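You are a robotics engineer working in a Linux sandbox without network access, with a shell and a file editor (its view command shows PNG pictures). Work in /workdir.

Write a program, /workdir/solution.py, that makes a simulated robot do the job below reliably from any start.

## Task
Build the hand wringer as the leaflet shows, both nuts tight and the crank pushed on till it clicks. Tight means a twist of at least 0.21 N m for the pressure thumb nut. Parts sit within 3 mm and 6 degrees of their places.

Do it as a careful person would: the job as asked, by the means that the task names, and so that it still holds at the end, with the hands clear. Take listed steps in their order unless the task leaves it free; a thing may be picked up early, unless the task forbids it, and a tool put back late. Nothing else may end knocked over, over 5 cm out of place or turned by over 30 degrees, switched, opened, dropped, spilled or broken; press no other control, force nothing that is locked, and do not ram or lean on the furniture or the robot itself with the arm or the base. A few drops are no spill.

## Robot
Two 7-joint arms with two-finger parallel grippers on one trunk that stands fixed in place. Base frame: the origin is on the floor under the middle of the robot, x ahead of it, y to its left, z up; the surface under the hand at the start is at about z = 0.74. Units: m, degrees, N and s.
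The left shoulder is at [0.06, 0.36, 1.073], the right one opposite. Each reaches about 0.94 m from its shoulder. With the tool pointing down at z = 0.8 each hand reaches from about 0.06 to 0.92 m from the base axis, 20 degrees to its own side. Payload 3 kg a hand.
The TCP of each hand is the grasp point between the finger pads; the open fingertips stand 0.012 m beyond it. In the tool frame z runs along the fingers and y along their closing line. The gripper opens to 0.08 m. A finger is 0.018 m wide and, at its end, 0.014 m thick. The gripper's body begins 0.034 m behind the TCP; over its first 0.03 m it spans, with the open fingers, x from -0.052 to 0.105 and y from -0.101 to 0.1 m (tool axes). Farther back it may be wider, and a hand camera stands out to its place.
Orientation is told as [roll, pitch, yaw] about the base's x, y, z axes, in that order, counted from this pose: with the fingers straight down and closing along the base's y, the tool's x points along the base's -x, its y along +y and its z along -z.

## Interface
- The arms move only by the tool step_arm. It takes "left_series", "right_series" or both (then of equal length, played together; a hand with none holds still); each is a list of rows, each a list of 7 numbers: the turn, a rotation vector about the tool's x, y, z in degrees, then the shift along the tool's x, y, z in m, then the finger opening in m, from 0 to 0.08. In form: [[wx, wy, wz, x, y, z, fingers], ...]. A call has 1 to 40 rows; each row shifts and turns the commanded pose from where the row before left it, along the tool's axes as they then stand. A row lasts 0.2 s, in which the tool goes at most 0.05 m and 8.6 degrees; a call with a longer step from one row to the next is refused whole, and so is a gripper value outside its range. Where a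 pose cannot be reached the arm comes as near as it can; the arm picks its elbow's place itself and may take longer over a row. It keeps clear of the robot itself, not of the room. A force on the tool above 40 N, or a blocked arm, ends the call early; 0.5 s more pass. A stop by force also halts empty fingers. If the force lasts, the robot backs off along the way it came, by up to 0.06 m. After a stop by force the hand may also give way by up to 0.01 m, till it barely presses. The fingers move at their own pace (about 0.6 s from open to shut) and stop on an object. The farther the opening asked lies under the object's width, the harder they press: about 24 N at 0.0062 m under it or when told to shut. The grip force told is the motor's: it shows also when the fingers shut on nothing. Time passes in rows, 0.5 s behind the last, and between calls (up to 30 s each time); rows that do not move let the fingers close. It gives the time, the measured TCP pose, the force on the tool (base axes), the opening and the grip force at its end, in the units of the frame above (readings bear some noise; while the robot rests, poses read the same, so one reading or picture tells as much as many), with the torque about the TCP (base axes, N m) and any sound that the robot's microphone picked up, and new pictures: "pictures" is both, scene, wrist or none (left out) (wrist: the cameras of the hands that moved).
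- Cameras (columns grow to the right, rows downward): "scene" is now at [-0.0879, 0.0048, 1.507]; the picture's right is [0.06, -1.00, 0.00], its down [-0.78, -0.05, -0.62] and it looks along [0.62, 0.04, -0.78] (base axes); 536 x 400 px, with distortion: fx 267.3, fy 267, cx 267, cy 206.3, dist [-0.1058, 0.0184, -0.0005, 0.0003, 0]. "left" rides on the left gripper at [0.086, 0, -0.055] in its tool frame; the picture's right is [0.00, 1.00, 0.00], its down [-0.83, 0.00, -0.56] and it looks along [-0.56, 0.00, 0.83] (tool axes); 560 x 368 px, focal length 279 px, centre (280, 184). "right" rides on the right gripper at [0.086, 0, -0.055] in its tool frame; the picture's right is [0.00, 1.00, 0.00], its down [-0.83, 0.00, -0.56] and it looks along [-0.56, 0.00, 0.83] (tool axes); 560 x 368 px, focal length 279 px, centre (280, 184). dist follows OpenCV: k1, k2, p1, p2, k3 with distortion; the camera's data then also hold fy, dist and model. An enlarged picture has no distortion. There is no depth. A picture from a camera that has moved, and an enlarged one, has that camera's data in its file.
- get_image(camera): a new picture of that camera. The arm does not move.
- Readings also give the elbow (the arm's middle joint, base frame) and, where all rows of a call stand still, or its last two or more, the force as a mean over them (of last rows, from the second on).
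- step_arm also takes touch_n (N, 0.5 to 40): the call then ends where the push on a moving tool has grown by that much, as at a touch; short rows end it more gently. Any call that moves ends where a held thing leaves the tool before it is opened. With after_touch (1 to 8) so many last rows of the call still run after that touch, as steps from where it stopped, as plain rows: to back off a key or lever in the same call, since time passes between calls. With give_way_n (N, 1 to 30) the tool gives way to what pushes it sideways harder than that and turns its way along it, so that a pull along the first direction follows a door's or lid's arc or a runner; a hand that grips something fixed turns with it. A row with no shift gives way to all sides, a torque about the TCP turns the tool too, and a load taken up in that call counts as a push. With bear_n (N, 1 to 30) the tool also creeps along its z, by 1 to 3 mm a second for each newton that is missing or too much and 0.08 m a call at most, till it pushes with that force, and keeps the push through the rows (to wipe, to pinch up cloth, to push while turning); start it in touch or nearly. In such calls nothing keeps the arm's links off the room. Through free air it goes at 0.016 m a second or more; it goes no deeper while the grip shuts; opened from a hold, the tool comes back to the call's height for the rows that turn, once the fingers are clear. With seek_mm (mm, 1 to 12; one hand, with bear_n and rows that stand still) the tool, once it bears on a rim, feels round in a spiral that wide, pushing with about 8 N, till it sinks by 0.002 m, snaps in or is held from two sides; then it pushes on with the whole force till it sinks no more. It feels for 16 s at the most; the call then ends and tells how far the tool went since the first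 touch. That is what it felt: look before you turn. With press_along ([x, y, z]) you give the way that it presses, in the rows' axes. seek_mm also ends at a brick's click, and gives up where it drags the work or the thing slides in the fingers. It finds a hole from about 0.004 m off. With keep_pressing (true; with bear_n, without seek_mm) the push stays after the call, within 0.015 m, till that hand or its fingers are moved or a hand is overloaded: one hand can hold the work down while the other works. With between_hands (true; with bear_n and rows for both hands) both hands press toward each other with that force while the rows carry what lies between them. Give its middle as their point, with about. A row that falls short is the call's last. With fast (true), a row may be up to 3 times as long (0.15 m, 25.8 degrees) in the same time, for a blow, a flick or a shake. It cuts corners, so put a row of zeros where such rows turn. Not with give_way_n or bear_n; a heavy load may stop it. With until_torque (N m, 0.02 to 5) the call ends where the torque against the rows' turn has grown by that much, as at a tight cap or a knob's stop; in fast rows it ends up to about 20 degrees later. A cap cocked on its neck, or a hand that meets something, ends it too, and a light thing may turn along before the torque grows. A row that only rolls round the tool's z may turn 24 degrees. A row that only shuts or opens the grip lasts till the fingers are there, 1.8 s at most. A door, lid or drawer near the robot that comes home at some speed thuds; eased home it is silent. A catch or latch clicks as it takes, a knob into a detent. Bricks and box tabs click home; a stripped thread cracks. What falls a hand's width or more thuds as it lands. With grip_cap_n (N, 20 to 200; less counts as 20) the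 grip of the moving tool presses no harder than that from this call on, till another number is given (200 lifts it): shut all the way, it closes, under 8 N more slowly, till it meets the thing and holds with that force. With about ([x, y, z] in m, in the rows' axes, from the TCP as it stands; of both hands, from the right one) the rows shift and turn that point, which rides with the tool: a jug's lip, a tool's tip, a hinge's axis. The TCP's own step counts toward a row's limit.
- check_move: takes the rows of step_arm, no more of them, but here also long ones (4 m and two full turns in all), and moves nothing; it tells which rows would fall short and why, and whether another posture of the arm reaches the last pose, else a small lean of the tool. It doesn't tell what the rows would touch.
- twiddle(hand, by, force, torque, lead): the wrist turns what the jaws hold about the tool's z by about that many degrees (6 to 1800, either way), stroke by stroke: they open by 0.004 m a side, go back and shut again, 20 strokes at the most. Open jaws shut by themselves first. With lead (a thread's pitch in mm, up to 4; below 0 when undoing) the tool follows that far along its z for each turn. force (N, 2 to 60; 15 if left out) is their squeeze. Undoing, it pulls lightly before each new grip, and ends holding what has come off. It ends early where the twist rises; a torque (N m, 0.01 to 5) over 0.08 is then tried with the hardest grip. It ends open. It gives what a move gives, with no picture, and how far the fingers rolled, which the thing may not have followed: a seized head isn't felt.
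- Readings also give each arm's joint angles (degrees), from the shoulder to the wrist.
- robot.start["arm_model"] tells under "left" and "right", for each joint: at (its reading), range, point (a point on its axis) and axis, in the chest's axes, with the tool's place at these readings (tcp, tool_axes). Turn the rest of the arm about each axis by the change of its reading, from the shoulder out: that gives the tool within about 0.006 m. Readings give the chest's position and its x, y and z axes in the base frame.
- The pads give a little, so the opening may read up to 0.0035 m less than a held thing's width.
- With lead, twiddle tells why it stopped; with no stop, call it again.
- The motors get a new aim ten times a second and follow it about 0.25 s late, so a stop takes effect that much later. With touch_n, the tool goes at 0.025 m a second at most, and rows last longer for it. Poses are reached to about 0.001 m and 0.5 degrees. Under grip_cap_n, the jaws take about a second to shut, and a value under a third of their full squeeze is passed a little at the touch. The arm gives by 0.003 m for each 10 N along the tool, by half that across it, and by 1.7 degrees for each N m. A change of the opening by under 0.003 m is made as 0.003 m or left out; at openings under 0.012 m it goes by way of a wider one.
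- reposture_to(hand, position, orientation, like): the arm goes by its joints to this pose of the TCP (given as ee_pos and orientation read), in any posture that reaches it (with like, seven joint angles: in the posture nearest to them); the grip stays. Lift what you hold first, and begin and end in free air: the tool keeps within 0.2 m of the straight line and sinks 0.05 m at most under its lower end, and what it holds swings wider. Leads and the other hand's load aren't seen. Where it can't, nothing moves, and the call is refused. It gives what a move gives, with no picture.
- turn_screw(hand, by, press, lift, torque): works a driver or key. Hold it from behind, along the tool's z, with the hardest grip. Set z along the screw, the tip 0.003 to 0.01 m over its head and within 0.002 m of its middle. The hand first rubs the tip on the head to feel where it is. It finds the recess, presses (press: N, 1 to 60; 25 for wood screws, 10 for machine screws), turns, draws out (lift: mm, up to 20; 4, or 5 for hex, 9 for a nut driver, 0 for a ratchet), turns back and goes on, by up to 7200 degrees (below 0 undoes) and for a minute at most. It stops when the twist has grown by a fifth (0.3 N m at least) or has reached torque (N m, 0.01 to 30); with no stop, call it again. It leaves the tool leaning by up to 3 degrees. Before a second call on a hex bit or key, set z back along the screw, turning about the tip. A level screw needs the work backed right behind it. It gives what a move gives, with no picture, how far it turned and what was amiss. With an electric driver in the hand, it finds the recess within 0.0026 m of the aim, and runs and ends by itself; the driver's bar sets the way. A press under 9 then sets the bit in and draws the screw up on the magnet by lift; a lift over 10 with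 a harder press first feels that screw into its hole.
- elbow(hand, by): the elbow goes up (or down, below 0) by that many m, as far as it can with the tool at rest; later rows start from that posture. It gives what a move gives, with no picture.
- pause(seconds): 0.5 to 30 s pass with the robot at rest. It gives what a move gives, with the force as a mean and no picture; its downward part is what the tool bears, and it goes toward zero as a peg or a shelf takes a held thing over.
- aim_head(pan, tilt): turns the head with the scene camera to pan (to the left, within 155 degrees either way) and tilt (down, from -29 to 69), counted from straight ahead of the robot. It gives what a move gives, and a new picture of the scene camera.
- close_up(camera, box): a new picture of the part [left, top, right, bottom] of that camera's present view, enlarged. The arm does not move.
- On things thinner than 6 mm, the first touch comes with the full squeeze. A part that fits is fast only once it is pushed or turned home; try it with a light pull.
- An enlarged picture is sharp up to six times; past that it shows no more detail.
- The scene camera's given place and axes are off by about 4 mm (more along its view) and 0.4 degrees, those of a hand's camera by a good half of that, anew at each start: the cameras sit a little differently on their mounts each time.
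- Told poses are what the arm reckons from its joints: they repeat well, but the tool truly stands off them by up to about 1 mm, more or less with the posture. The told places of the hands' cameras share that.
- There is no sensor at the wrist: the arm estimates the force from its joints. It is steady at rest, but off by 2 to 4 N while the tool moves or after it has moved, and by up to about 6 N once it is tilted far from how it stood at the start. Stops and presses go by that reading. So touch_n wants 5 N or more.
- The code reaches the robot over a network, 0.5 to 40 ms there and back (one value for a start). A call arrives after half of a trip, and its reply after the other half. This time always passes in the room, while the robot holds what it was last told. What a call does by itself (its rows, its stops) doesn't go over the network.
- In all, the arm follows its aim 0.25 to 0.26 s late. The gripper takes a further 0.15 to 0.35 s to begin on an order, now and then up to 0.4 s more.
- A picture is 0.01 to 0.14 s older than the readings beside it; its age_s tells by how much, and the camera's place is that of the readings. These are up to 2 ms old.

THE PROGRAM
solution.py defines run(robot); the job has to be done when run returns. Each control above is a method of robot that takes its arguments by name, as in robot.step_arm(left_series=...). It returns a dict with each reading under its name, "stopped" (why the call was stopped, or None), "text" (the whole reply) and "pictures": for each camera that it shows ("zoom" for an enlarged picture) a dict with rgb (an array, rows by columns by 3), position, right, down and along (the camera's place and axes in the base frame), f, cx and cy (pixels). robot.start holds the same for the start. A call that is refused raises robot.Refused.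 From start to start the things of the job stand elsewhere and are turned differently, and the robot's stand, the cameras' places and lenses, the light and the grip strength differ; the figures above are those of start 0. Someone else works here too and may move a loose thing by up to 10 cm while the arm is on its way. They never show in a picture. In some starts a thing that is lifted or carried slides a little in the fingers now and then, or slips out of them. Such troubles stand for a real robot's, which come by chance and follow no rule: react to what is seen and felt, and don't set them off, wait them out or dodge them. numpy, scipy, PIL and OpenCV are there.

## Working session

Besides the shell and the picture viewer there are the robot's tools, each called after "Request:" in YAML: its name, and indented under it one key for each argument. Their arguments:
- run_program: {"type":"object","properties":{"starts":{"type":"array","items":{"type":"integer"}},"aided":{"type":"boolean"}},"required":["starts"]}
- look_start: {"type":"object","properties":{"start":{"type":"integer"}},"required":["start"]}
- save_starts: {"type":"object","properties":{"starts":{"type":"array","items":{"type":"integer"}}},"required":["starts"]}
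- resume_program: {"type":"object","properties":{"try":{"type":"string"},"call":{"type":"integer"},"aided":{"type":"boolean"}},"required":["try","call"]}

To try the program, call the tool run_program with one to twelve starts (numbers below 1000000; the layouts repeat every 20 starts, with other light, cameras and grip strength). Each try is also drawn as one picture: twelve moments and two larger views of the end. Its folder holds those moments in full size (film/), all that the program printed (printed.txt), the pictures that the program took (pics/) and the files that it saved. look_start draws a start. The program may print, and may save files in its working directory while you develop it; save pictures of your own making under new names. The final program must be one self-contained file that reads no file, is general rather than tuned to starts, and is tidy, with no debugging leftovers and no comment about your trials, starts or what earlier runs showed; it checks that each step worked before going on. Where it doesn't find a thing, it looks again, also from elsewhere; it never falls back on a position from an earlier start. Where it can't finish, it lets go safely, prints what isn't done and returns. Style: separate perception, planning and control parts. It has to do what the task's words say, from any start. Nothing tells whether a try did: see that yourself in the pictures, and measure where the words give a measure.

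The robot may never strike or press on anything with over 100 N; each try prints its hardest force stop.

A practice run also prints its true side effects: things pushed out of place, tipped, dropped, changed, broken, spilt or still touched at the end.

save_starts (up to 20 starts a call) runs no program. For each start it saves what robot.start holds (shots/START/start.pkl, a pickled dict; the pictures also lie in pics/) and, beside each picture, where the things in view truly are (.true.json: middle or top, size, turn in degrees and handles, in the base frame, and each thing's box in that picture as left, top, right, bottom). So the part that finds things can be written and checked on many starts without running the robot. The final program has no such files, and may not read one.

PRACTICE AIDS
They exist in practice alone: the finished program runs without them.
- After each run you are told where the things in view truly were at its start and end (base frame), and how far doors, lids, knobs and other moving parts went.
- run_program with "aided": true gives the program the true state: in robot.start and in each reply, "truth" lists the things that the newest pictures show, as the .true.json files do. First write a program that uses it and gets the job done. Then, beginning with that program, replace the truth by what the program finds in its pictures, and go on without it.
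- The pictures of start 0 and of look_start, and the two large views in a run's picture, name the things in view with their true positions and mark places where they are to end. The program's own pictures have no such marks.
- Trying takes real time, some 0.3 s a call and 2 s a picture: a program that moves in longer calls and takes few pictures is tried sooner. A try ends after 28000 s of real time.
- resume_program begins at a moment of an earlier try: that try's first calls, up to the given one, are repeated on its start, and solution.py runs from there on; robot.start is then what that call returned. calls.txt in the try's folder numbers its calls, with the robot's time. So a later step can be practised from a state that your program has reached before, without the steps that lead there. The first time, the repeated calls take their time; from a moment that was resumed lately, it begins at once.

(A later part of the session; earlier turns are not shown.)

```bash
cd /workdir && ls && wc -l src/*
```

```text
__pycache__
dev
notes
pics
runs
shots
solution.py
src
start0
   176 src/00_geometry.py
   288 src/10_models.py
   306 src/20_vision.py
   293 src/30_finding.py
   406 src/40_planning.py
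   250 src/50_control.py
   183 src/60_looking.py
   315 src/70_job.py
  2217 total
```

```bash
cd /workdir && cat src/70_job.py
```

```text
# ---------------------------------------------------------------- the job

ATTEMPTS = 8
NUT_TORQUE = 0.3
PRESSED = -1.5 * MM
# Offsets (mm) for the tries at a seat: in the plane of the fingers, and along their closing line.
SEARCH = (0, 0), (0, 0), (1.5, 0), (-1.5, 0), (0, 1.5), (0, -1.5), (3, 0), (-3, 0)


class Insertion:
    """Brings the held part into its seat. Depths tell how far it still has to go."""

    def __init__(self, lookout, seat, end):
        self.lookout, self.mover, self.arms, self.scene = lookout, lookout.mover, lookout.arms, lookout.scene
        self.seat, self.hold, self.hand = seat, lookout.mover.hold, end.hand
        self.goal = inverse(standing(self.scene.bed.pose)) @ end.pose

    @property
    def way_out(self):
        return self.scene.bed.pose[:3, :3] @ self.seat.way_out

    @property
    def depth(self):
        return (self.hold.thing.pose - self.scene.bed.pose @ self.goal)[:3, 3] @ self.way_out

    def tool_at(self, depth):
        return shift(depth * self.way_out) @ self.scene.bed.pose @ self.goal @ self.hold.grasp

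    def straight_to(self, depth):
        return shift((depth - self.depth) * self.way_out) @ self.arms.pose(self.hand)

    def line_up(self):
        """Measures the held part and the bed in the same pictures; returns whether the bed showed."""
        entry = apply(self.scene.bed.pose @ shift(self.seat.lead * self.seat.way_out) @ self.goal, self.seat.shape.points)
        sight = self.lookout.look(self.hand, np.vstack([self.hold.thing.points(), entry]), 0.008)
        self.lookout.measure_hold(self.hold, sight)
        if self.hold.has_slid():
            raise Trouble(f"the {self.seat.shape.name} has slid in the fingers")
        return self.lookout.find_bed([sight.close, sight.wide], others=self.hold.thing.solids())

    def peek(self):
        """Finds the bed from both sides, past a part that hides it."""
        above, obstacles, seen = self.arms.pose(self.hand), self.mover.obstacles(), []
        for side in (-1, 1):
            tools = [raised(above @ shift(side * length * Y), 0.03) for length in (0.13, 0.1)]
            tool = next((tool for tool in tools if obstacles.clearance(self.hand, tool, WIDE_OPEN) > 0.015
                         and self.mover.can_visit(self.hand, [tool])), None)
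            if tool is not None:
                self.mover.travel(self.hand, tool)
                sight = self.lookout.look(self.hand, self.scene.bed.points(), 0.01)
                if self.lookout.find_bed([sight.close, sight.wide], others=self.hold.thing.solids()):
                    seen.append(self.scene.bed.pose)
        if not seen:
            raise Trouble("the bed does not show under the hand")
        self.scene.move_bed(nudged(seen[0], difference(seen[-1], seen[0]) / 2))

    def feed(self, depth, stride, aside=None):
        """Creeps to the depth, going on after a touch as long as that gains ground; returns whether it got there."""
        start, goal = self.arms.pose(self.hand), self.straight_to(depth)
        if aside is not None:
            start, goal = (shift(aside) @ self.tool_at(d) for d in (self.depth, depth))
        touched, before = self.mover.creep(self.hand, goal, stride, 8, start), self.seat.lead - 2 * MM
        while touched and max(depth, 0) + MM < self.depth < before - 1.5 * MM:
            before = self.depth
            touched = self.mover.creep(self.hand, self.straight_to(depth), stride, 10)
        return not touched or self.depth < max(depth, 0) + MM

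    def back_out(self):
        self.mover.glide(self.hand, self.straight_to(self.seat.lead + 0.02), pace=0.3)

    def enter(self):
        """Feeds the part in until its seat has caught it."""
        seat, lead = self.seat, self.seat.lead
        over_rods = 0 if seat.shape is CRANK else (TALL_ROD + 45) * MM - self.goal[2, 3]
        height = max(lead + 0.025, over_rods)
        self.mover.travel(self.hand, self.tool_at(height))
        if not self.line_up():
            self.peek()
            self.mover.travel(self.hand, self.tool_at(height))
        for offsets in SEARCH:
            self.mover.glide(self.hand, self.tool_at(lead + 0.02), pace=0.5)
            self.line_up()
            across = self.tool_at(0)[:3, 1]
            aside = MM * np.array(offsets) @ [np.cross(self.way_out, across), across]
            self.mover.glide(self.hand, *(shift(aside) @ self.tool_at(lead + gap) for gap in (0.012, 0.006)), pace=0.2)
            if self.feed(seat.catch, 2 * MM, aside):
                return
            self.back_out()
        raise Trouble(f"the {seat.shape.name} does not go into its place")

    def push_till_click(self):
        self.arms.sounds = ""
        self.feed(4 * MM, 2 * MM)
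        resting, pushes = self.arms.force(self.hand), 0
        while "snap" not in self.arms.sounds and "click" not in self.arms.sounds:
            if (self.arms.force(self.hand) - resting) @ self.way_out > 32 or pushes > 14:
                self.back_out()
                raise Trouble("the crank does not click")
            self.mover.play({self.hand: [shift(-1.5 * MM * self.way_out) @ self.arms.pose(self.hand)]})
            pushes += 1
        strain = max(0.0, (self.arms.force(self.hand) - resting) @ self.way_out) * 0.15 * MM
        self.mover.play({self.hand: [shift(strain * self.way_out) @ self.arms.pose(self.hand)]})


class Builder:
    """Takes the leaflet's steps in their order and checks each."""

    def __init__(self, robot):
        self.arms, self.scene, self.planner = Arms(robot), Scene(), Planner(robot.start["chest position"])
        self.mover = Mover(self.arms, self.planner.reach, self.scene)
        self.lookout = Lookout(self.mover, self.planner)
        self.steps = make_steps()
        self.seats = [seat for step in self.steps for seat in step]
        self.tight = set()

    def build(self):
        self.lookout.get_bearings()
        if self.scene.missing(self.scene.things):
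            self.lookout.search()
        self.scene.bed.pose = self.planner.crank_end(self.seats, self.scene)
        for step in self.steps:
            self.complete(step)

    def is_done(self, seat):
        return seat.part is not None and (seat.shape is not NUT or seat in self.tight)

    def complete(self, step):
        trouble = Trouble(f"the {step[0].shape.name} could not be brought to its place")
        for _ in range(ATTEMPTS * len(step)):
            try:
                self.advance(step)
            except Trouble as error:
                trouble = error
                self.recover()
            if all(map(self.is_done, step)):
                return
        raise trouble

    def advance(self, step):
        """Does the next thing that the step needs."""
        empty = [seat for seat in step if seat.part is None]
        if not empty:
            return self.tighten(next(seat for seat in step if not self.is_done(seat)))
        seat, thing, pick = self.planner.assign(empty, self.lookout.loose(step[0].shape), self.scene)
        self.lookout.inspect(thing, pick)
        bed, obstacles = self.scene.bed.pose, obstacles_in(self.scene, thing)
        way = self.first_feasible(self.planner.to_seat(thing.pose, seat, bed, obstacles))
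        if way:
            return self.fit(thing, seat, *way)
        blocker = self.planner.blocker(thing, self.scene)
        if blocker:
            return self.set_aside(blocker)
        return self.relay(thing, self.planner.by_table(thing, seat, bed, self.scene.ground, obstacles))

    def first_feasible(self, ways):
        return next(((pick, end) for _, pick, end in itertools.islice(ways, 12)
                     if self.mover.can_visit(pick.hand, [pick.tool, end.tool])), None)

    def reach_for(self, thing, pick):
        approach = inverse(thing.pose) @ pick.tool
        self.arms.opening[pick.hand] = pick.opening
        self.mover.travel(pick.hand, backed_off(pick.tool, 0.055))
        self.lookout.confirm(pick.hand, thing)
        self.mover.take(replace(pick, tool=thing.pose @ approach), thing)

    def pick_up(self, thing, pick):
        self.reach_for(thing, pick)
        self.mover.rise(pick.hand, 0.03)
        if pick.grasp.width > THIN_WALL:
            self.lookout.measure_hold(self.mover.hold)

    def relay(self, thing, ways):
        """Lays the thing down elsewhere."""
        way = self.first_feasible(ways)
        if not way:
            raise Trouble(f"no grasp takes the {thing.shape.name} where it has to go")
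        pick, end = way
        self.pick_up(thing, pick)
        self.mover.lay_down(end.pose, end.opening)

    def set_aside(self, thing):
        self.lookout.inspect(thing)
        obstacles = obstacles_in(self.scene, thing)
        picks = list(self.planner.free_picks(thing.shape, thing.pose, obstacles))
        self.relay(thing, self.planner.to_open(thing, picks, self.scene.ground, obstacles))

    def fit(self, thing, seat, pick, end):
        self.pick_up(thing, pick)
        insertion = Insertion(self.lookout, seat, end)
        insertion.enter()
        if seat.shape is CRANK:
            insertion.push_till_click()
        elif seat.shape is NUT:
            insertion.feed(6 * MM, 1.5 * MM)
        else:
            height = self.planner.release_height(seat, replace(end, tool=insertion.tool_at(0)), self.mover.obstacles())
            outward = 0.6 * MM * np.sign(seat.pose[0, 3]) * self.scene.bed.pose[:3, 0]
            insertion.feed(height or PRESSED, 4 * MM if height else 2 * MM, outward if seat.shape in (MIDDLE, UPPER) else None)
        self.mover.let_go(end.opening)
        self.mover.rise(end.hand, 0.05)
        thing.fixed, seat.part = True, thing
        if seat.shape not in (CRANK, NUT):
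            thing.pose = seat.shape.nearest_twin(self.scene.bed.pose @ seat.pose, thing.pose)
            self.verify(seat, end.hand)

    def verify(self, seat, hand):
        """Checks a stacked part. A roller is centred, so that the blocks over it pass its shoulders."""
        offset = self.lookout.check(seat, seat.part, hand)
        for _ in range(3):
            if offset is None or offset[2] > 6 * MM:
                break
            if seat.shape in ROLLERS and abs(offset[0]) > 0.9 * MM:
                self.slide(seat.part, -offset[0])
            elif seat.shape in (MIDDLE, UPPER) and offset[2] > 1.4 * MM:
                roller = [other.part for other in self.seats if other.shape in ROLLERS and other.part][-1]
                self.slide(roller, -1.2 * MM * np.sign(seat.pose[0, 3]))
            else:
                break
            offset = self.lookout.check(seat, seat.part, hand)
        if offset is None or not seat.accepts(offset):
            self.give_up(seat, offset is not None)

    def give_up(self, seat, seen):
        """Counts the seat's part as loose again."""
        seat.part.fixed = False
        if not seen:
            self.scene.forget(seat.part)
        seat.part = None
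        raise Trouble(f"the {seat.shape.name} does not sit in its place")

    def slide(self, roller, length):
        """Shifts a roller along the bed in its bearings."""
        obstacles = obstacles_in(self.scene, roller)
        picks = self.planner.picks(roller.shape, roller.pose, 30)
        way = self.first_feasible(self.planner.pairs(picks, picks, obstacles))
        if way:
            pick = way[0]
            self.reach_for(roller, pick)
            self.mover.hold = None
            goal = shift(length * self.scene.bed.pose[:3, 0]) @ self.arms.pose(pick.hand)
            for _ in range(3):
                short = (goal - self.arms.pose(pick.hand))[:3, 3] @ self.scene.bed.pose[:3, 0]
                if short * np.sign(length) > 0.25 * MM:
                    self.mover.play({pick.hand: [shift(short * self.scene.bed.pose[:3, 0]) @ self.arms.pose(pick.hand)]})
            self.arms.grip(pick.hand, pick.opening)
            self.mover.rise(pick.hand, 0.05)

    def tighten(self, seat):
        """Turns the nut until it resists at the foot of its thread; that loosens the other one."""
        nut, obstacles = seat.part, obstacles_in(self.scene, seat.part)
        hand, tool = next(((hand, tool) for hand, tool in self.planner.at_nut(nut.pose, obstacles)[:8]
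                           if self.mover.can_visit(hand, [tool])), (None, None))
        if hand is None:
            raise Trouble("no hand reaches the thumb nut")
        resists, heights = False, []
        for _ in range(6):
            self.arms.opening[hand] = 0.045
            self.mover.travel(hand, moved_to(tool, nut.pose[:3, 3] + 0.055 * Z))
            offset = self.lookout.measure_seated(seat, nut, self.lookout.look(hand, nut.points(), 0.02))
            offset = self.lookout.check(seat, nut, hand) if offset is None else offset
            if offset is None or np.linalg.norm(offset[:2]) > 3 * MM:
                self.give_up(seat, False)
            heights.append(offset[2])
            if resists and offset[2] < 3 * MM:
                self.tight = {seat} if heights[0] - heights[-1] > 1.5 * MM else self.tight | {seat}
                return
            goal = moved_to(tool, (self.scene.bed.pose @ raised(seat.pose, offset[2] + 9 * MM))[:3, 3])
            self.mover.travel(hand, raised(goal, 0.04))
            self.mover.creep(hand, goal, 4 * MM)
            if resists:
                self.arms.screw(hand, -400, 1.0)
            resists = self.arms.screw(hand, 1800, NUT_TORQUE)
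            self.arms.grip(hand, 0.045)
            self.mover.rise(hand, 0.035)
        raise Trouble("the thumb nut does not get tight")

    def put_back(self):
        """Lays the held thing down where it came from or, failing that, in the open."""
        hold, obstacles = self.mover.hold, self.mover.obstacles()
        shape, opening = hold.thing.shape, min(hold.width + 0.012, WIDE_OPEN)
        pick = Stance(hold.hand, Grasp(hold.grasp, hold.width), self.arms.pose(hold.hand), 0, 0)
        ways = self.planner.to_open(replace(hold.thing, pose=hold.origin), [pick], self.scene.ground, obstacles)
        lay_low = apply(hold.origin, shape.points)[:, 2].min() < TABLE_Z + 0.016
        fits = obstacles.clearance(hold.hand, hold.origin @ hold.grasp, opening) > 0
        poses = itertools.chain([hold.origin] * bool(lay_low and fits), (end.pose for _, _, end in ways), [hold.origin])
        for pose in itertools.islice(poses, 4):
            try:
                return self.mover.hold and self.mover.lay_down(pose, opening)
            except Trouble:
                continue
        if self.mover.hold:
            self.mover.let_go(opening)
            self.scene.forget(hold.thing)

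    def recover(self):
        """Empties the hands and brings the arms back to their sides."""
        if self.mover.hold:
            self.put_back()
        for hand in sorted(HANDS, key=lambda hand: -distance(self.arms.pose(hand), PARKED[hand])):
            self.mover.park(hand)
            with contextlib.suppress(Trouble):
                self.arms.reposture(hand, PARKED[hand])


def run(robot):
    builder = Builder(robot)
    try:
        builder.build()
    except (Trouble, robot.Refused) as trouble:
        undone = ", ".join(seat.shape.name for seat in builder.seats if not builder.is_done(seat))
        print(f"Stopped: {trouble}. Not done: {undone}.")
    try:
        builder.recover()
    except (Trouble, robot.Refused) as trouble:
        print(f"The hands could not be drawn clear: {trouble}.")
```

```bash
cd /workdir && cat src/00_geometry.py src/10_models.py
```

```text
"""Builds the hand wringer of the leaflet with a two-armed robot.

Sections: geometry, models, perception, planning, control, the job.
A pose is a 4x4 matrix in the base frame; lengths are in m unless a table says mm.
"""
import contextlib
import heapq
import itertools
from dataclasses import dataclass, field, replace
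from functools import cached_property

import cv2
import numpy as np
from scipy.optimize import least_squares
from scipy.spatial import cKDTree
from scipy.spatial.transform import Rotation

cv2.setNumThreads(1)

# ---------------------------------------------------------------- geometry

MM = 1e-3
X, Y, Z = np.eye(3)


def shift(vector):
    pose = np.eye(4)
    pose[:3, 3] = vector
    return pose


def turn(axis, degrees):
    pose = np.eye(4)
    pose[:3, :3] = cv2.Rodrigues(np.radians(degrees) * np.asarray(axis, float))[0]
    return pose


def at_mm(x=0.0, y=0.0, z=0.0):
    return shift(np.array([x, y, z]) * MM)


def inverse(pose):
    return np.linalg.inv(pose)


def apply(pose, points):
    return points @ pose[:3, :3].T + pose[:3, 3]


def unit(vectors):
    return vectors / (np.linalg.norm(vectors, axis=-1, keepdims=True) + 1e-12)


def moved_to(pose, position):
    result = pose.copy()
    result[:3, 3] = position
    return result


def raised(pose, height):
    return shift(Z * height) @ pose


def turned(pose, axis, degrees):
    """The pose turned about its own origin, round an axis given in the base frame."""
    return moved_to(turn(axis, degrees) @ pose, pose[:3, 3])


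def nudged(pose, step):
    """The pose after a step (shift, rotation vector) along the base axes."""
    return shift(step[:3]) @ turned(pose, step[3:], np.degrees(1.0))


def difference(pose, reference):
    """The step that takes reference to pose."""
    rotation = Rotation.from_matrix(pose[:3, :3] @ reference[:3, :3].T)
    return np.r_[pose[:3, 3] - reference[:3, 3], rotation.as_rotvec()]


def distance(pose, other):
    return float(np.linalg.norm(pose[:3, 3] - other[:3, 3]))


def angle(pose, other):
    cosine = (np.sum(pose[:3, :3] * other[:3, :3]) - 1) / 2
    return float(np.degrees(np.arccos(np.clip(cosine, -1, 1))))


def heading(vectors):
    return np.degrees(np.arctan2(vectors[..., 1], vectors[..., 0]))


def steps(low, high, step):
    """Evenly spaced values from low to high, no farther apart than step."""
    return np.linspace(low, high, int(np.ceil((high - low) / step - 1e-9)) + 1)


def grid(*axes):
    return np.stack(np.meshgrid(*axes, indexing="ij"), -1).reshape(-1, len(axes))


def thinned(array, count):
    return array[np.linspace(0, len(array) - 1, min(count, len(array))).astype(int)]


@dataclass(eq=False)
class Solid:
    """A box, or (round) a cylinder along its own z."""
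    pose: np.ndarray
    half: np.ndarray
    round: bool = False

    def placed(self, pose):
        return Solid(pose @ self.pose, self.half, self.round)

    def local(self, points):
        return (points - self.pose[:3, 3]) @ self.pose[:3, :3]

    def gap(self, points):
        """Signed distance of the points from the surface."""
        local = self.local(points)
        over = np.abs(local) - self.half
        if self.round:
            over = np.stack([np.hypot(local[:, 0], local[:, 1]) - self.half[0], over[:, 2]], 1)
        return np.linalg.norm(np.maximum(over, 0), axis=1) + np.minimum(over.max(1), 0)

    def hides(self, points, eye, grown=-0.3 * MM):
        """Whether the solid lies between each point and the eye."""
        start, half = self.local(points), self.half + grown
        way = self.local(eye) - start + 1e-12
        low, high = (-half - start) / way, (half - start) / way
        enter, leave = np.minimum(low, high).max(1), np.maximum(low, high).min(1)
        if self.round:
            a = np.sum(way[:, :2] ** 2, 1)
            b = np.sum(way[:, :2] * start[:, :2], 1)
            square = b * b - a * (np.sum(start[:, :2] ** 2, 1) - half[0] ** 2)
            root = np.sqrt(np.maximum(square, 0))
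            enter, leave = np.maximum(enter, (-b - root) / a), np.minimum(leave, (-b + root) / a)
        return np.maximum(enter, 0) < np.minimum(leave, 1)

    def surface(self, spacing):
        """Points spread over the surface."""
        if self.round:
            around = steps(0, 2 * np.pi, min(spacing / self.half[0], np.pi / 4))[1:]
            turns, heights = grid(around, steps(-self.half[2], self.half[2], spacing)).T
            points = np.c_[self.half[0] * np.cos(turns), self.half[0] * np.sin(turns), heights]
        else:
            points = grid(*[steps(-h, h, spacing) for h in self.half])
            points = points[(np.abs(points) > self.half - 1e-9).any(1)]
        return apply(self.pose, points)

    def flanks(self, eye, spacing):
        """Points and tangents on the two lines that outline a cylinder seen from the eye."""
        seen, radius = self.local(eye), self.half[0]
        spread = np.arccos(min(1.0, radius / (np.hypot(seen[0], seen[1]) + 1e-9)))
        count = max(1, round(2 * self.half[2] / spacing))
        turns, heights = grid(np.arctan2(seen[1], seen[0]) + np.array([-spread, spread]),
                              ((np.arange(count) + 0.5) / count * 2 - 1) * self.half[2]).T
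        points = np.c_[radius * np.cos(turns), radius * np.sin(turns), heights]
        return np.c_[apply(self.pose, points), np.tile(self.pose[:3, 2], (len(points), 1))]


def box(x, y, z):
    """A box from its ranges in mm."""
    ranges = np.array([x, y, z], float) * MM
    return Solid(shift(ranges.mean(1)), np.abs(ranges[:, 1] - ranges[:, 0]) / 2)


def cylinder(start, end, radius):
    """A cylinder between two points, in mm."""
    start, end = np.array(start, float) * MM, np.array(end, float) * MM
    pose = shift((start + end) / 2)
    pose[:3, :3] = Rotation.align_vectors([unit(end - start)], [Z])[0].as_matrix()
    return Solid(pose, np.array([radius * MM, radius * MM, np.linalg.norm(end - start) / 2]), True)


# ---------------------------------------------------------------- models (tables in mm)

TABLE_Z = 0.74
BOARD_THICKNESS = 9 * MM
BED_TOP = 20
ROD_X, ROD_Y, TALL_ROD, SHORT_ROD = 98, 18, 149, 136
HOLE = 4.6
DRIVE_AXIS = 57.5
CRANK_THROW = 43
HUB = at_mm(y=-CRANK_THROW)
THREAD_PITCH = 1.25

# Colours are (log r/g, log g/b, log brightness) relative to the wood: mean, then spread.
WOOD = ((0.0, 0.0, 0.0), (0.04, 0.065, 0.35))
BLUE = ((-0.5, -0.58, -0.5), (0.17, 0.14, 0.5))
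GREEN = ((-0.65, 0.11, -0.75), (0.25, 0.14, 0.6))
GREY = ((-0.08, -0.16, -0.4), (0.07, 0.08, 0.5))
TAN = ((0.07, 0.14, -0.1), (0.07, 0.1, 0.45))
BROWN = ((0.37, 0.06, -0.9), (0.15, 0.15, 0.5))
BLACK = ((-0.09, -0.19, -1.45), (0.1, 0.11, 0.45))
BRASS = ((0.2, 0.95, -0.7), (0.13, 0.3, 0.7))
RED = ((0.8, 0.08, -0.75), (0.2, 0.15, 0.5))
WHITE = ((-0.09, -0.17, 0.25), (0.06, 0.07, 0.3))
CREAM = ((-0.08, -0.09, 0.2), (0.06, 0.06, 0.35))
ORANGE = ((0.34, 0.36, -0.4), (0.12, 0.17, 0.5))
PAPER = ((-0.07, -0.14, 0.1), (0.06, 0.07, 0.35))


def polyline(corners, spacing):
    """Points and tangents along the corners."""
    corners = np.array(corners, float)
    along = np.r_[0, np.cumsum(np.linalg.norm(np.diff(corners, axis=0), axis=1))]
    marks = steps(0, along[-1], spacing)
    points = np.stack([np.interp(marks, along, column) for column in corners.T], 1)
    return np.c_[(points[1:] + points[:-1]) / 2 * MM, unit(np.diff(points, axis=0))]


def arc(centre, first, second, radius, spacing, span=360):
    """Points and tangents on a circle that sets out from axis first toward axis second."""
    count = max(6, round(np.radians(span) * radius / spacing))
    turns = np.radians(span) * (np.arange(count)[:, None] + 0.5) / count
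    points = np.array(centre) + radius * (np.cos(turns) * first + np.sin(turns) * second)
    return np.c_[points * MM, np.cos(turns) * second - np.sin(turns) * first]


def box_edges(x, y, z, spacing):
    corners = grid(x, y, z)
    return [polyline([a, b], spacing) for a, b in itertools.combinations(corners, 2) if np.sum(a != b) == 1]


@dataclass(eq=False)
class Shape:
    """A kind of thing. Its first solid is the one that bears its colour."""
    name: str
    colour: tuple
    solids: list
    edges: list
    spacing: float
    rests: list = field(default_factory=lambda: [np.eye(4)])
    twins: list = field(default_factory=lambda: [np.eye(4), turn(Z, 180)])
    axis: np.ndarray = None
    stand: float = 0.0

    def __post_init__(self):
        self.edges = np.vstack(self.edges)
        self.points = np.vstack([solid.surface(max(6, 2 * self.spacing) * MM) for solid in self.solids])
        self.size = float(np.ptp(self.points, axis=0).max())
        self.hull = self.solids[0].surface(self.size / 3)

    def resting(self, rest, yaw, x, y, level):
        """The pose in which it lies on a level surface."""
        pose = turn(Z, yaw) @ rest
        return moved_to(pose, [x, y, level + self.stand - apply(pose, self.points)[:, 2].min()])

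    def outline(self, pose, eye):
        """Points and tangents of the edges that show from the eye."""
        seen_from = apply(inverse(pose), eye)
        edges = np.vstack([self.edges] + [s.flanks(seen_from, self.spacing * MM) for s in self.solids if s.round])
        for solid in self.solids:
            edges = edges[~solid.hides(edges[:, :3], seen_from)]
        return apply(pose, edges[:, :3]), edges[:, 3:] @ pose[:3, :3].T

    def nearest_twin(self, pose, reference):
        """Of the poses in which it looks the same, the one turned least from the reference."""
        poses = [pose @ twin for twin in self.twins]
        if self.axis is not None:
            poses = [p @ turn(self.axis, np.degrees(difference(inverse(p) @ reference, np.eye(4))[3:] @ self.axis))
                     for p in poses]
        return min(poses, key=lambda p: angle(p, reference))

    @cached_property
    def attitudes(self):
        """All the different ways of lying on the table: pairs of a rest and a yaw."""
        step = 12 if self.size < 0.1 else 5
        result = []
        for rest in self.rests:
            span = next(yaw for yaw in (step, 180, 360) if self.looks_alike(turn(Z, yaw) @ rest, rest))
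            result += [(rest, yaw) for yaw in range(0, span, step)]
        return result

    def equivalents(self, pose):
        """Poses in which it looks the same, a round thing spun in steps from where its y axis is level."""
        poses = [pose @ twin for twin in self.twins]
        if self.axis is None:
            return poses
        return [p @ turn(self.axis, heading(np.array([p[2, :3] @ np.cross(self.axis, Y), -p[2, 1]])) + spin)
                for p in poses for spin in range(0, 360, 15)]

    def upright(self, pose):
        return max(twin[2, 2] for twin in self.equivalents(pose)) > 0.8

    def looks_alike(self, pose, other, within=1.0):
        return angle(self.nearest_twin(pose, other), other) < within


FLIPS = [np.eye(4), turn(Z, 180), turn(X, 180), turn(Y, 180)]


def make_block(name, colour, thickness, height, grooves):
    """A block with x across its thickness; grooves lists its grooved faces (+1 top, -1 bottom)."""
    half, top, edges = thickness / 2, height / 2, []
    for face in (-1, 1):
        z, gap = face * top, 7.3 if face in grooves else 0
        for side in (-1, 1):
            edges += [polyline([(-half, side * 27, z), (half, side * 27, z)], 1.5),
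                      polyline([(face * half, side * 27, -top), (face * half, side * 27, top)], 1.5),
                      arc((0, side * ROD_Y, z), X, Y, HOLE, 1.2)]
            edges += [polyline([(x, side * gap, z), (x, side * 27, z)], 1.5) for x in (-half, half)]
            if gap:
                edges += [polyline([(-half, side * gap, z), (half, side * gap, z)], 3),
                          arc((side * half, 0, z), Y, -face * Z, 6, 1.5, 180)]
    either_way_up = len(grooves) != 1
    rests = [np.eye(4), turn(Y, 90), turn(X, 90)] + ([] if either_way_up else [turn(X, 180)])
    return Shape(name, colour, [box((-half, half), (-27, 27), (-top, top))], edges, 1.5, rests,
                 FLIPS if either_way_up else FLIPS[:2])


def make_roller(name, colour, long_end):
    """A roller along x, its longer shaft toward +x."""
    solids = [cylinder((-66, 0, 0), (66, 0, 0), 18)]
    edges = []
    for side, end in ((-1, 109), (1, long_end)):
        solids += [cylinder((side * 66, 0, 0), (side * 88, 0, 0), 8),
                   cylinder((side * 88, 0, 0), (side * (end - 0.5), 0, 0), 4.9)]
        edges += [arc((side * x, 0, 0), Y, Z, r, 1.0) for x, r in ((67.8, 16.8), (88, 7.9), (end - 0.2, 4.2))]
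    return Shape(name, colour, solids, edges, 3, twins=FLIPS[:2 if long_end == 109 else 1], axis=X)


def make_bed():
    """The bed, with its origin on the table under its middle and the tall rods at (+, +) and (-, -)."""
    slab = (-114.6, 114.6), (-49.6, 49.6), (4.8, 19.1)
    solids, edges = [box(*slab)], box_edges(*slab, 3)
    for x, y in grid((-ROD_X, ROD_X), (-ROD_Y, ROD_Y)):
        top, tip, taper = (TALL_ROD, 3, 1) if x * y > 0 else (SHORT_ROD, 2, 5)
        solids.append(cylinder((x, y, BED_TOP), (x, y, top - taper), 3.9))
        edges.append(arc((x, y, top + 0.2), X, Y, tip, 1.0))
    return Shape("bed", GREEN, solids, edges, 3, stand=4.8 * MM)


def make_tray():
    edges = []
    for side in (-1, 1):
        for inset, z in ((0.2, 7.3), (0.2, -4.5)):
            edges += [polyline([(-63, side * (28 - inset), z), (63, side * (28 - inset), z)], 3),
                      polyline([(side * (70 - inset), -21, z), (side * (70 - inset), 21, z)], 1.0)]
    return Shape("drip tray", WHITE, [box((-69.8, 69.8), (-27.8, 27.8), (-4.5, 7.3))], edges, 3, stand=3 * MM)


def make_bar():
    slab = (-111.8, 111.8), (-26.9, 26.9), (-5.9, 5.9)
    holes = [arc(centre, X, Y, HOLE, 1.0) for centre in grid((-ROD_X, ROD_X), (-ROD_Y, ROD_Y), (-6, 6))]
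    return Shape("top bar", GREEN, [box(*slab)], box_edges(*slab, 3) + holes, 3, twins=FLIPS)


def make_nut():
    """A knurled disc with a boss under it."""
    solids = [cylinder((0, 0, -3), (0, 0, 7), 14.9), cylinder((0, 0, -7), (0, 0, -3), 8)]
    edges = [arc((0, 0, z), X, Y, r, gap) for r, z, gap in
             ((4.3, 7, 0.5), (14.9, 7, 1), (14.9, -3, 1), (8, -7, 1), (4.3, -7, 0.5))]
    return Shape("thumb nut", BRASS, solids, edges, 1.0, [np.eye(4), turn(X, 90), turn(X, 180)], [np.eye(4)], Z)


def make_crank():
    """The crank, with its origin in the middle of the handle and the hub's mouth toward -x."""
    hub = -CRANK_THROW
    solids = [cylinder((-18.5, 0, 0), (18.5, 0, 0), 10.5), cylinder((-53.5, hub, 0), (-23.9, hub, 0), 10.4),
              box((-29.3, -23.9), (hub, 0), (-6.5, 6.5)), cylinder((-29.3, 0, 0), (-23.9, 0, 0), 8)]
    edges = [arc((x, y, 0), Y, Z, r, 1.2) for x, y, r in
             ((-53.5, hub, 10.4), (-53.5, hub, 5.4), (-23.9, hub, 10.4), (-29.3, 0, 8), (-18.5, 0, 10.5), (18.5, 0, 10.5))]
    edges += [polyline([(x, hub + 9, z), (x, -6, z)], 1.5) for x, z in grid((-29.3, -23.9), (-6.5, 6.5))]
    return Shape("crank", ORANGE, solids, edges, 1.5, [np.eye(4), turn(X, 180)], [np.eye(4)])


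def make_leaflet():
    """The leaning card, its origin at the middle of its foot; it faces -x."""
    lean, ranges = turn(Y, 32), ((0, 2), (-211, 211), (0, 322))
    edges = np.vstack(box_edges(*ranges, 5))
    edges = np.c_[apply(lean, edges[:, :3]), edges[:, 3:] @ lean[:3, :3].T]
    return Shape("leaflet", PAPER, [box(*ranges).placed(lean)], [edges], 5, twins=[np.eye(4)])


BED, TRAY, BAR, NUT, CRANK = make_bed(), make_tray(), make_bar(), make_nut(), make_crank()
LEAFLET = make_leaflet()
LOWER = make_block("lower bearing block", GREY, 17.8, 38, (1,))
MIDDLE = make_block("middle bearing block", TAN, 18, 36, (-1, 1))
UPPER = make_block("top bearing block", BROWN, 18, 18, (-1,))
BUFFER = make_block("rubber buffer", BLACK, 17.9, 12, ())
SQUEEZED = {BUFFER: make_block("rubber buffer", BLACK, 17.3, 12, ())}
DRIVE_ROLLER = make_roller("cream drive roller", CREAM, 125)
TOP_ROLLER = make_roller("red top roller", RED, 109)
BLOCKS = (LOWER, MIDDLE, UPPER, BUFFER)
ROLLERS = (DRIVE_ROLLER, TOP_ROLLER)
KIT = {BED: 1, BAR: 1, TOP_ROLLER: 1, NUT: 2, CRANK: 1, UPPER: 2, BUFFER: 2, TRAY: 1, DRIVE_ROLLER: 1, MIDDLE: 2, LOWER: 2}

# The hand in its tool frame.
HAND_BODY = [box((-21, 21), (-102, 102), (-52, -34)), box((-26, 30), (-104, 104), (-106, -52)),
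             box((-52, -26), (-45, 45), (-94, -54)), box((72, 112), (-15, 15), (-88, -48)),
             box((30, 72), (-7, 7), (-100, -70)), box((-25, 25), (-95, 95), (-165, -106)),
             cylinder((0, 0, -165), (0, 0, -106), 45), cylinder((0, 0, -300), (0, 0, -165), 55)]
HAND_PROFILE = np.array([(112, -48), (21, -34), (-21, -34), (-52, -54)]) * MM


def fingers(opening):
    inner = opening / MM / 2
    return [box((-half, half), (side * (inner + near), side * (inner + far)), z) for side in (-1, 1)
            for half, near, far, z in ((9, 0, 14.5, (-6, 12)), (10, 3, 19, (-16, -6)), (11, 10, 26, (-34, -16)))]


@dataclass(eq=False)
class Thing:
    """One thing on the table, where it was last seen. It is fixed once it is in its place."""
    shape: Shape
    pose: np.ndarray
    quality: float = 0.0
    fixed: bool = False

    def solids(self):
        return [solid.placed(self.pose) for solid in self.shape.solids]

    def points(self):
        return apply(self.pose, self.shape.points)


def standing(bed):
    """The bed's pose with any measured tilt and height taken out."""
    return shift([*bed[:2, 3], TABLE_Z]) @ turn(Z, heading(bed[:3, 0]))


def solids_of(things):
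    return [solid for thing in things for solid in thing.solids()]


@dataclass(eq=False)
class Seat:
    """A part's place in the bed's frame. Along the way out, it is free from lead on and caught below catch."""
    shape: Shape
    pose: np.ndarray
    lead: float
    catch: float
    way_out: np.ndarray = field(default_factory=lambda: Z)
    part: Thing = None

    def accepts(self, offset):
        return np.linalg.norm(offset[:3]) < (3 if self.shape is TRAY else 2.6) * MM and np.linalg.norm(offset[3:]) < np.radians(5)

    def poses(self, bed):
        if self.shape is CRANK:
            return [bed @ self.pose @ HUB @ turn(X, spin) @ inverse(HUB) for spin in (0, 180)]
        return self.shape.equivalents(bed @ self.pose)


def make_steps():
    """The seats in the leaflet's order, those of one kind together; the crank's end of the bed is +x."""
    def blocks(shape, bottom):
        height = shape.solids[0].half[2] / MM
        return [Seat(shape, at_mm(end * ROD_X, 0, bottom + height), (TALL_ROD - bottom) * MM,
                     (SHORT_ROD - 8 - bottom) * MM) for end in (-1, 1)]

    def long_part(shape, height, lead, catch):
        return [Seat(shape, at_mm(z=height), lead * MM, catch * MM)]

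    nuts = [Seat(NUT, at_mm(end * ROD_X, end * ROD_Y, 143), 13 * MM, 10.5 * MM) for end in (-1, 1)]
    crank = [Seat(CRANK, at_mm(108 + 53.5, CRANK_THROW, DRIVE_AXIS), 17 * MM, 10 * MM, X)]
    return [blocks(LOWER, BED_TOP), long_part(TRAY, BED_TOP + 7.5, 4, 2.5), long_part(DRIVE_ROLLER, DRIVE_AXIS, 9, 2.5),
            blocks(MIDDLE, 58), long_part(TOP_ROLLER, 94, 9, 2.5), blocks(UPPER, 94), blocks(BUFFER, 112),
            long_part(BAR, 130, TALL_ROD - 124, 5), nuts, crank]
```

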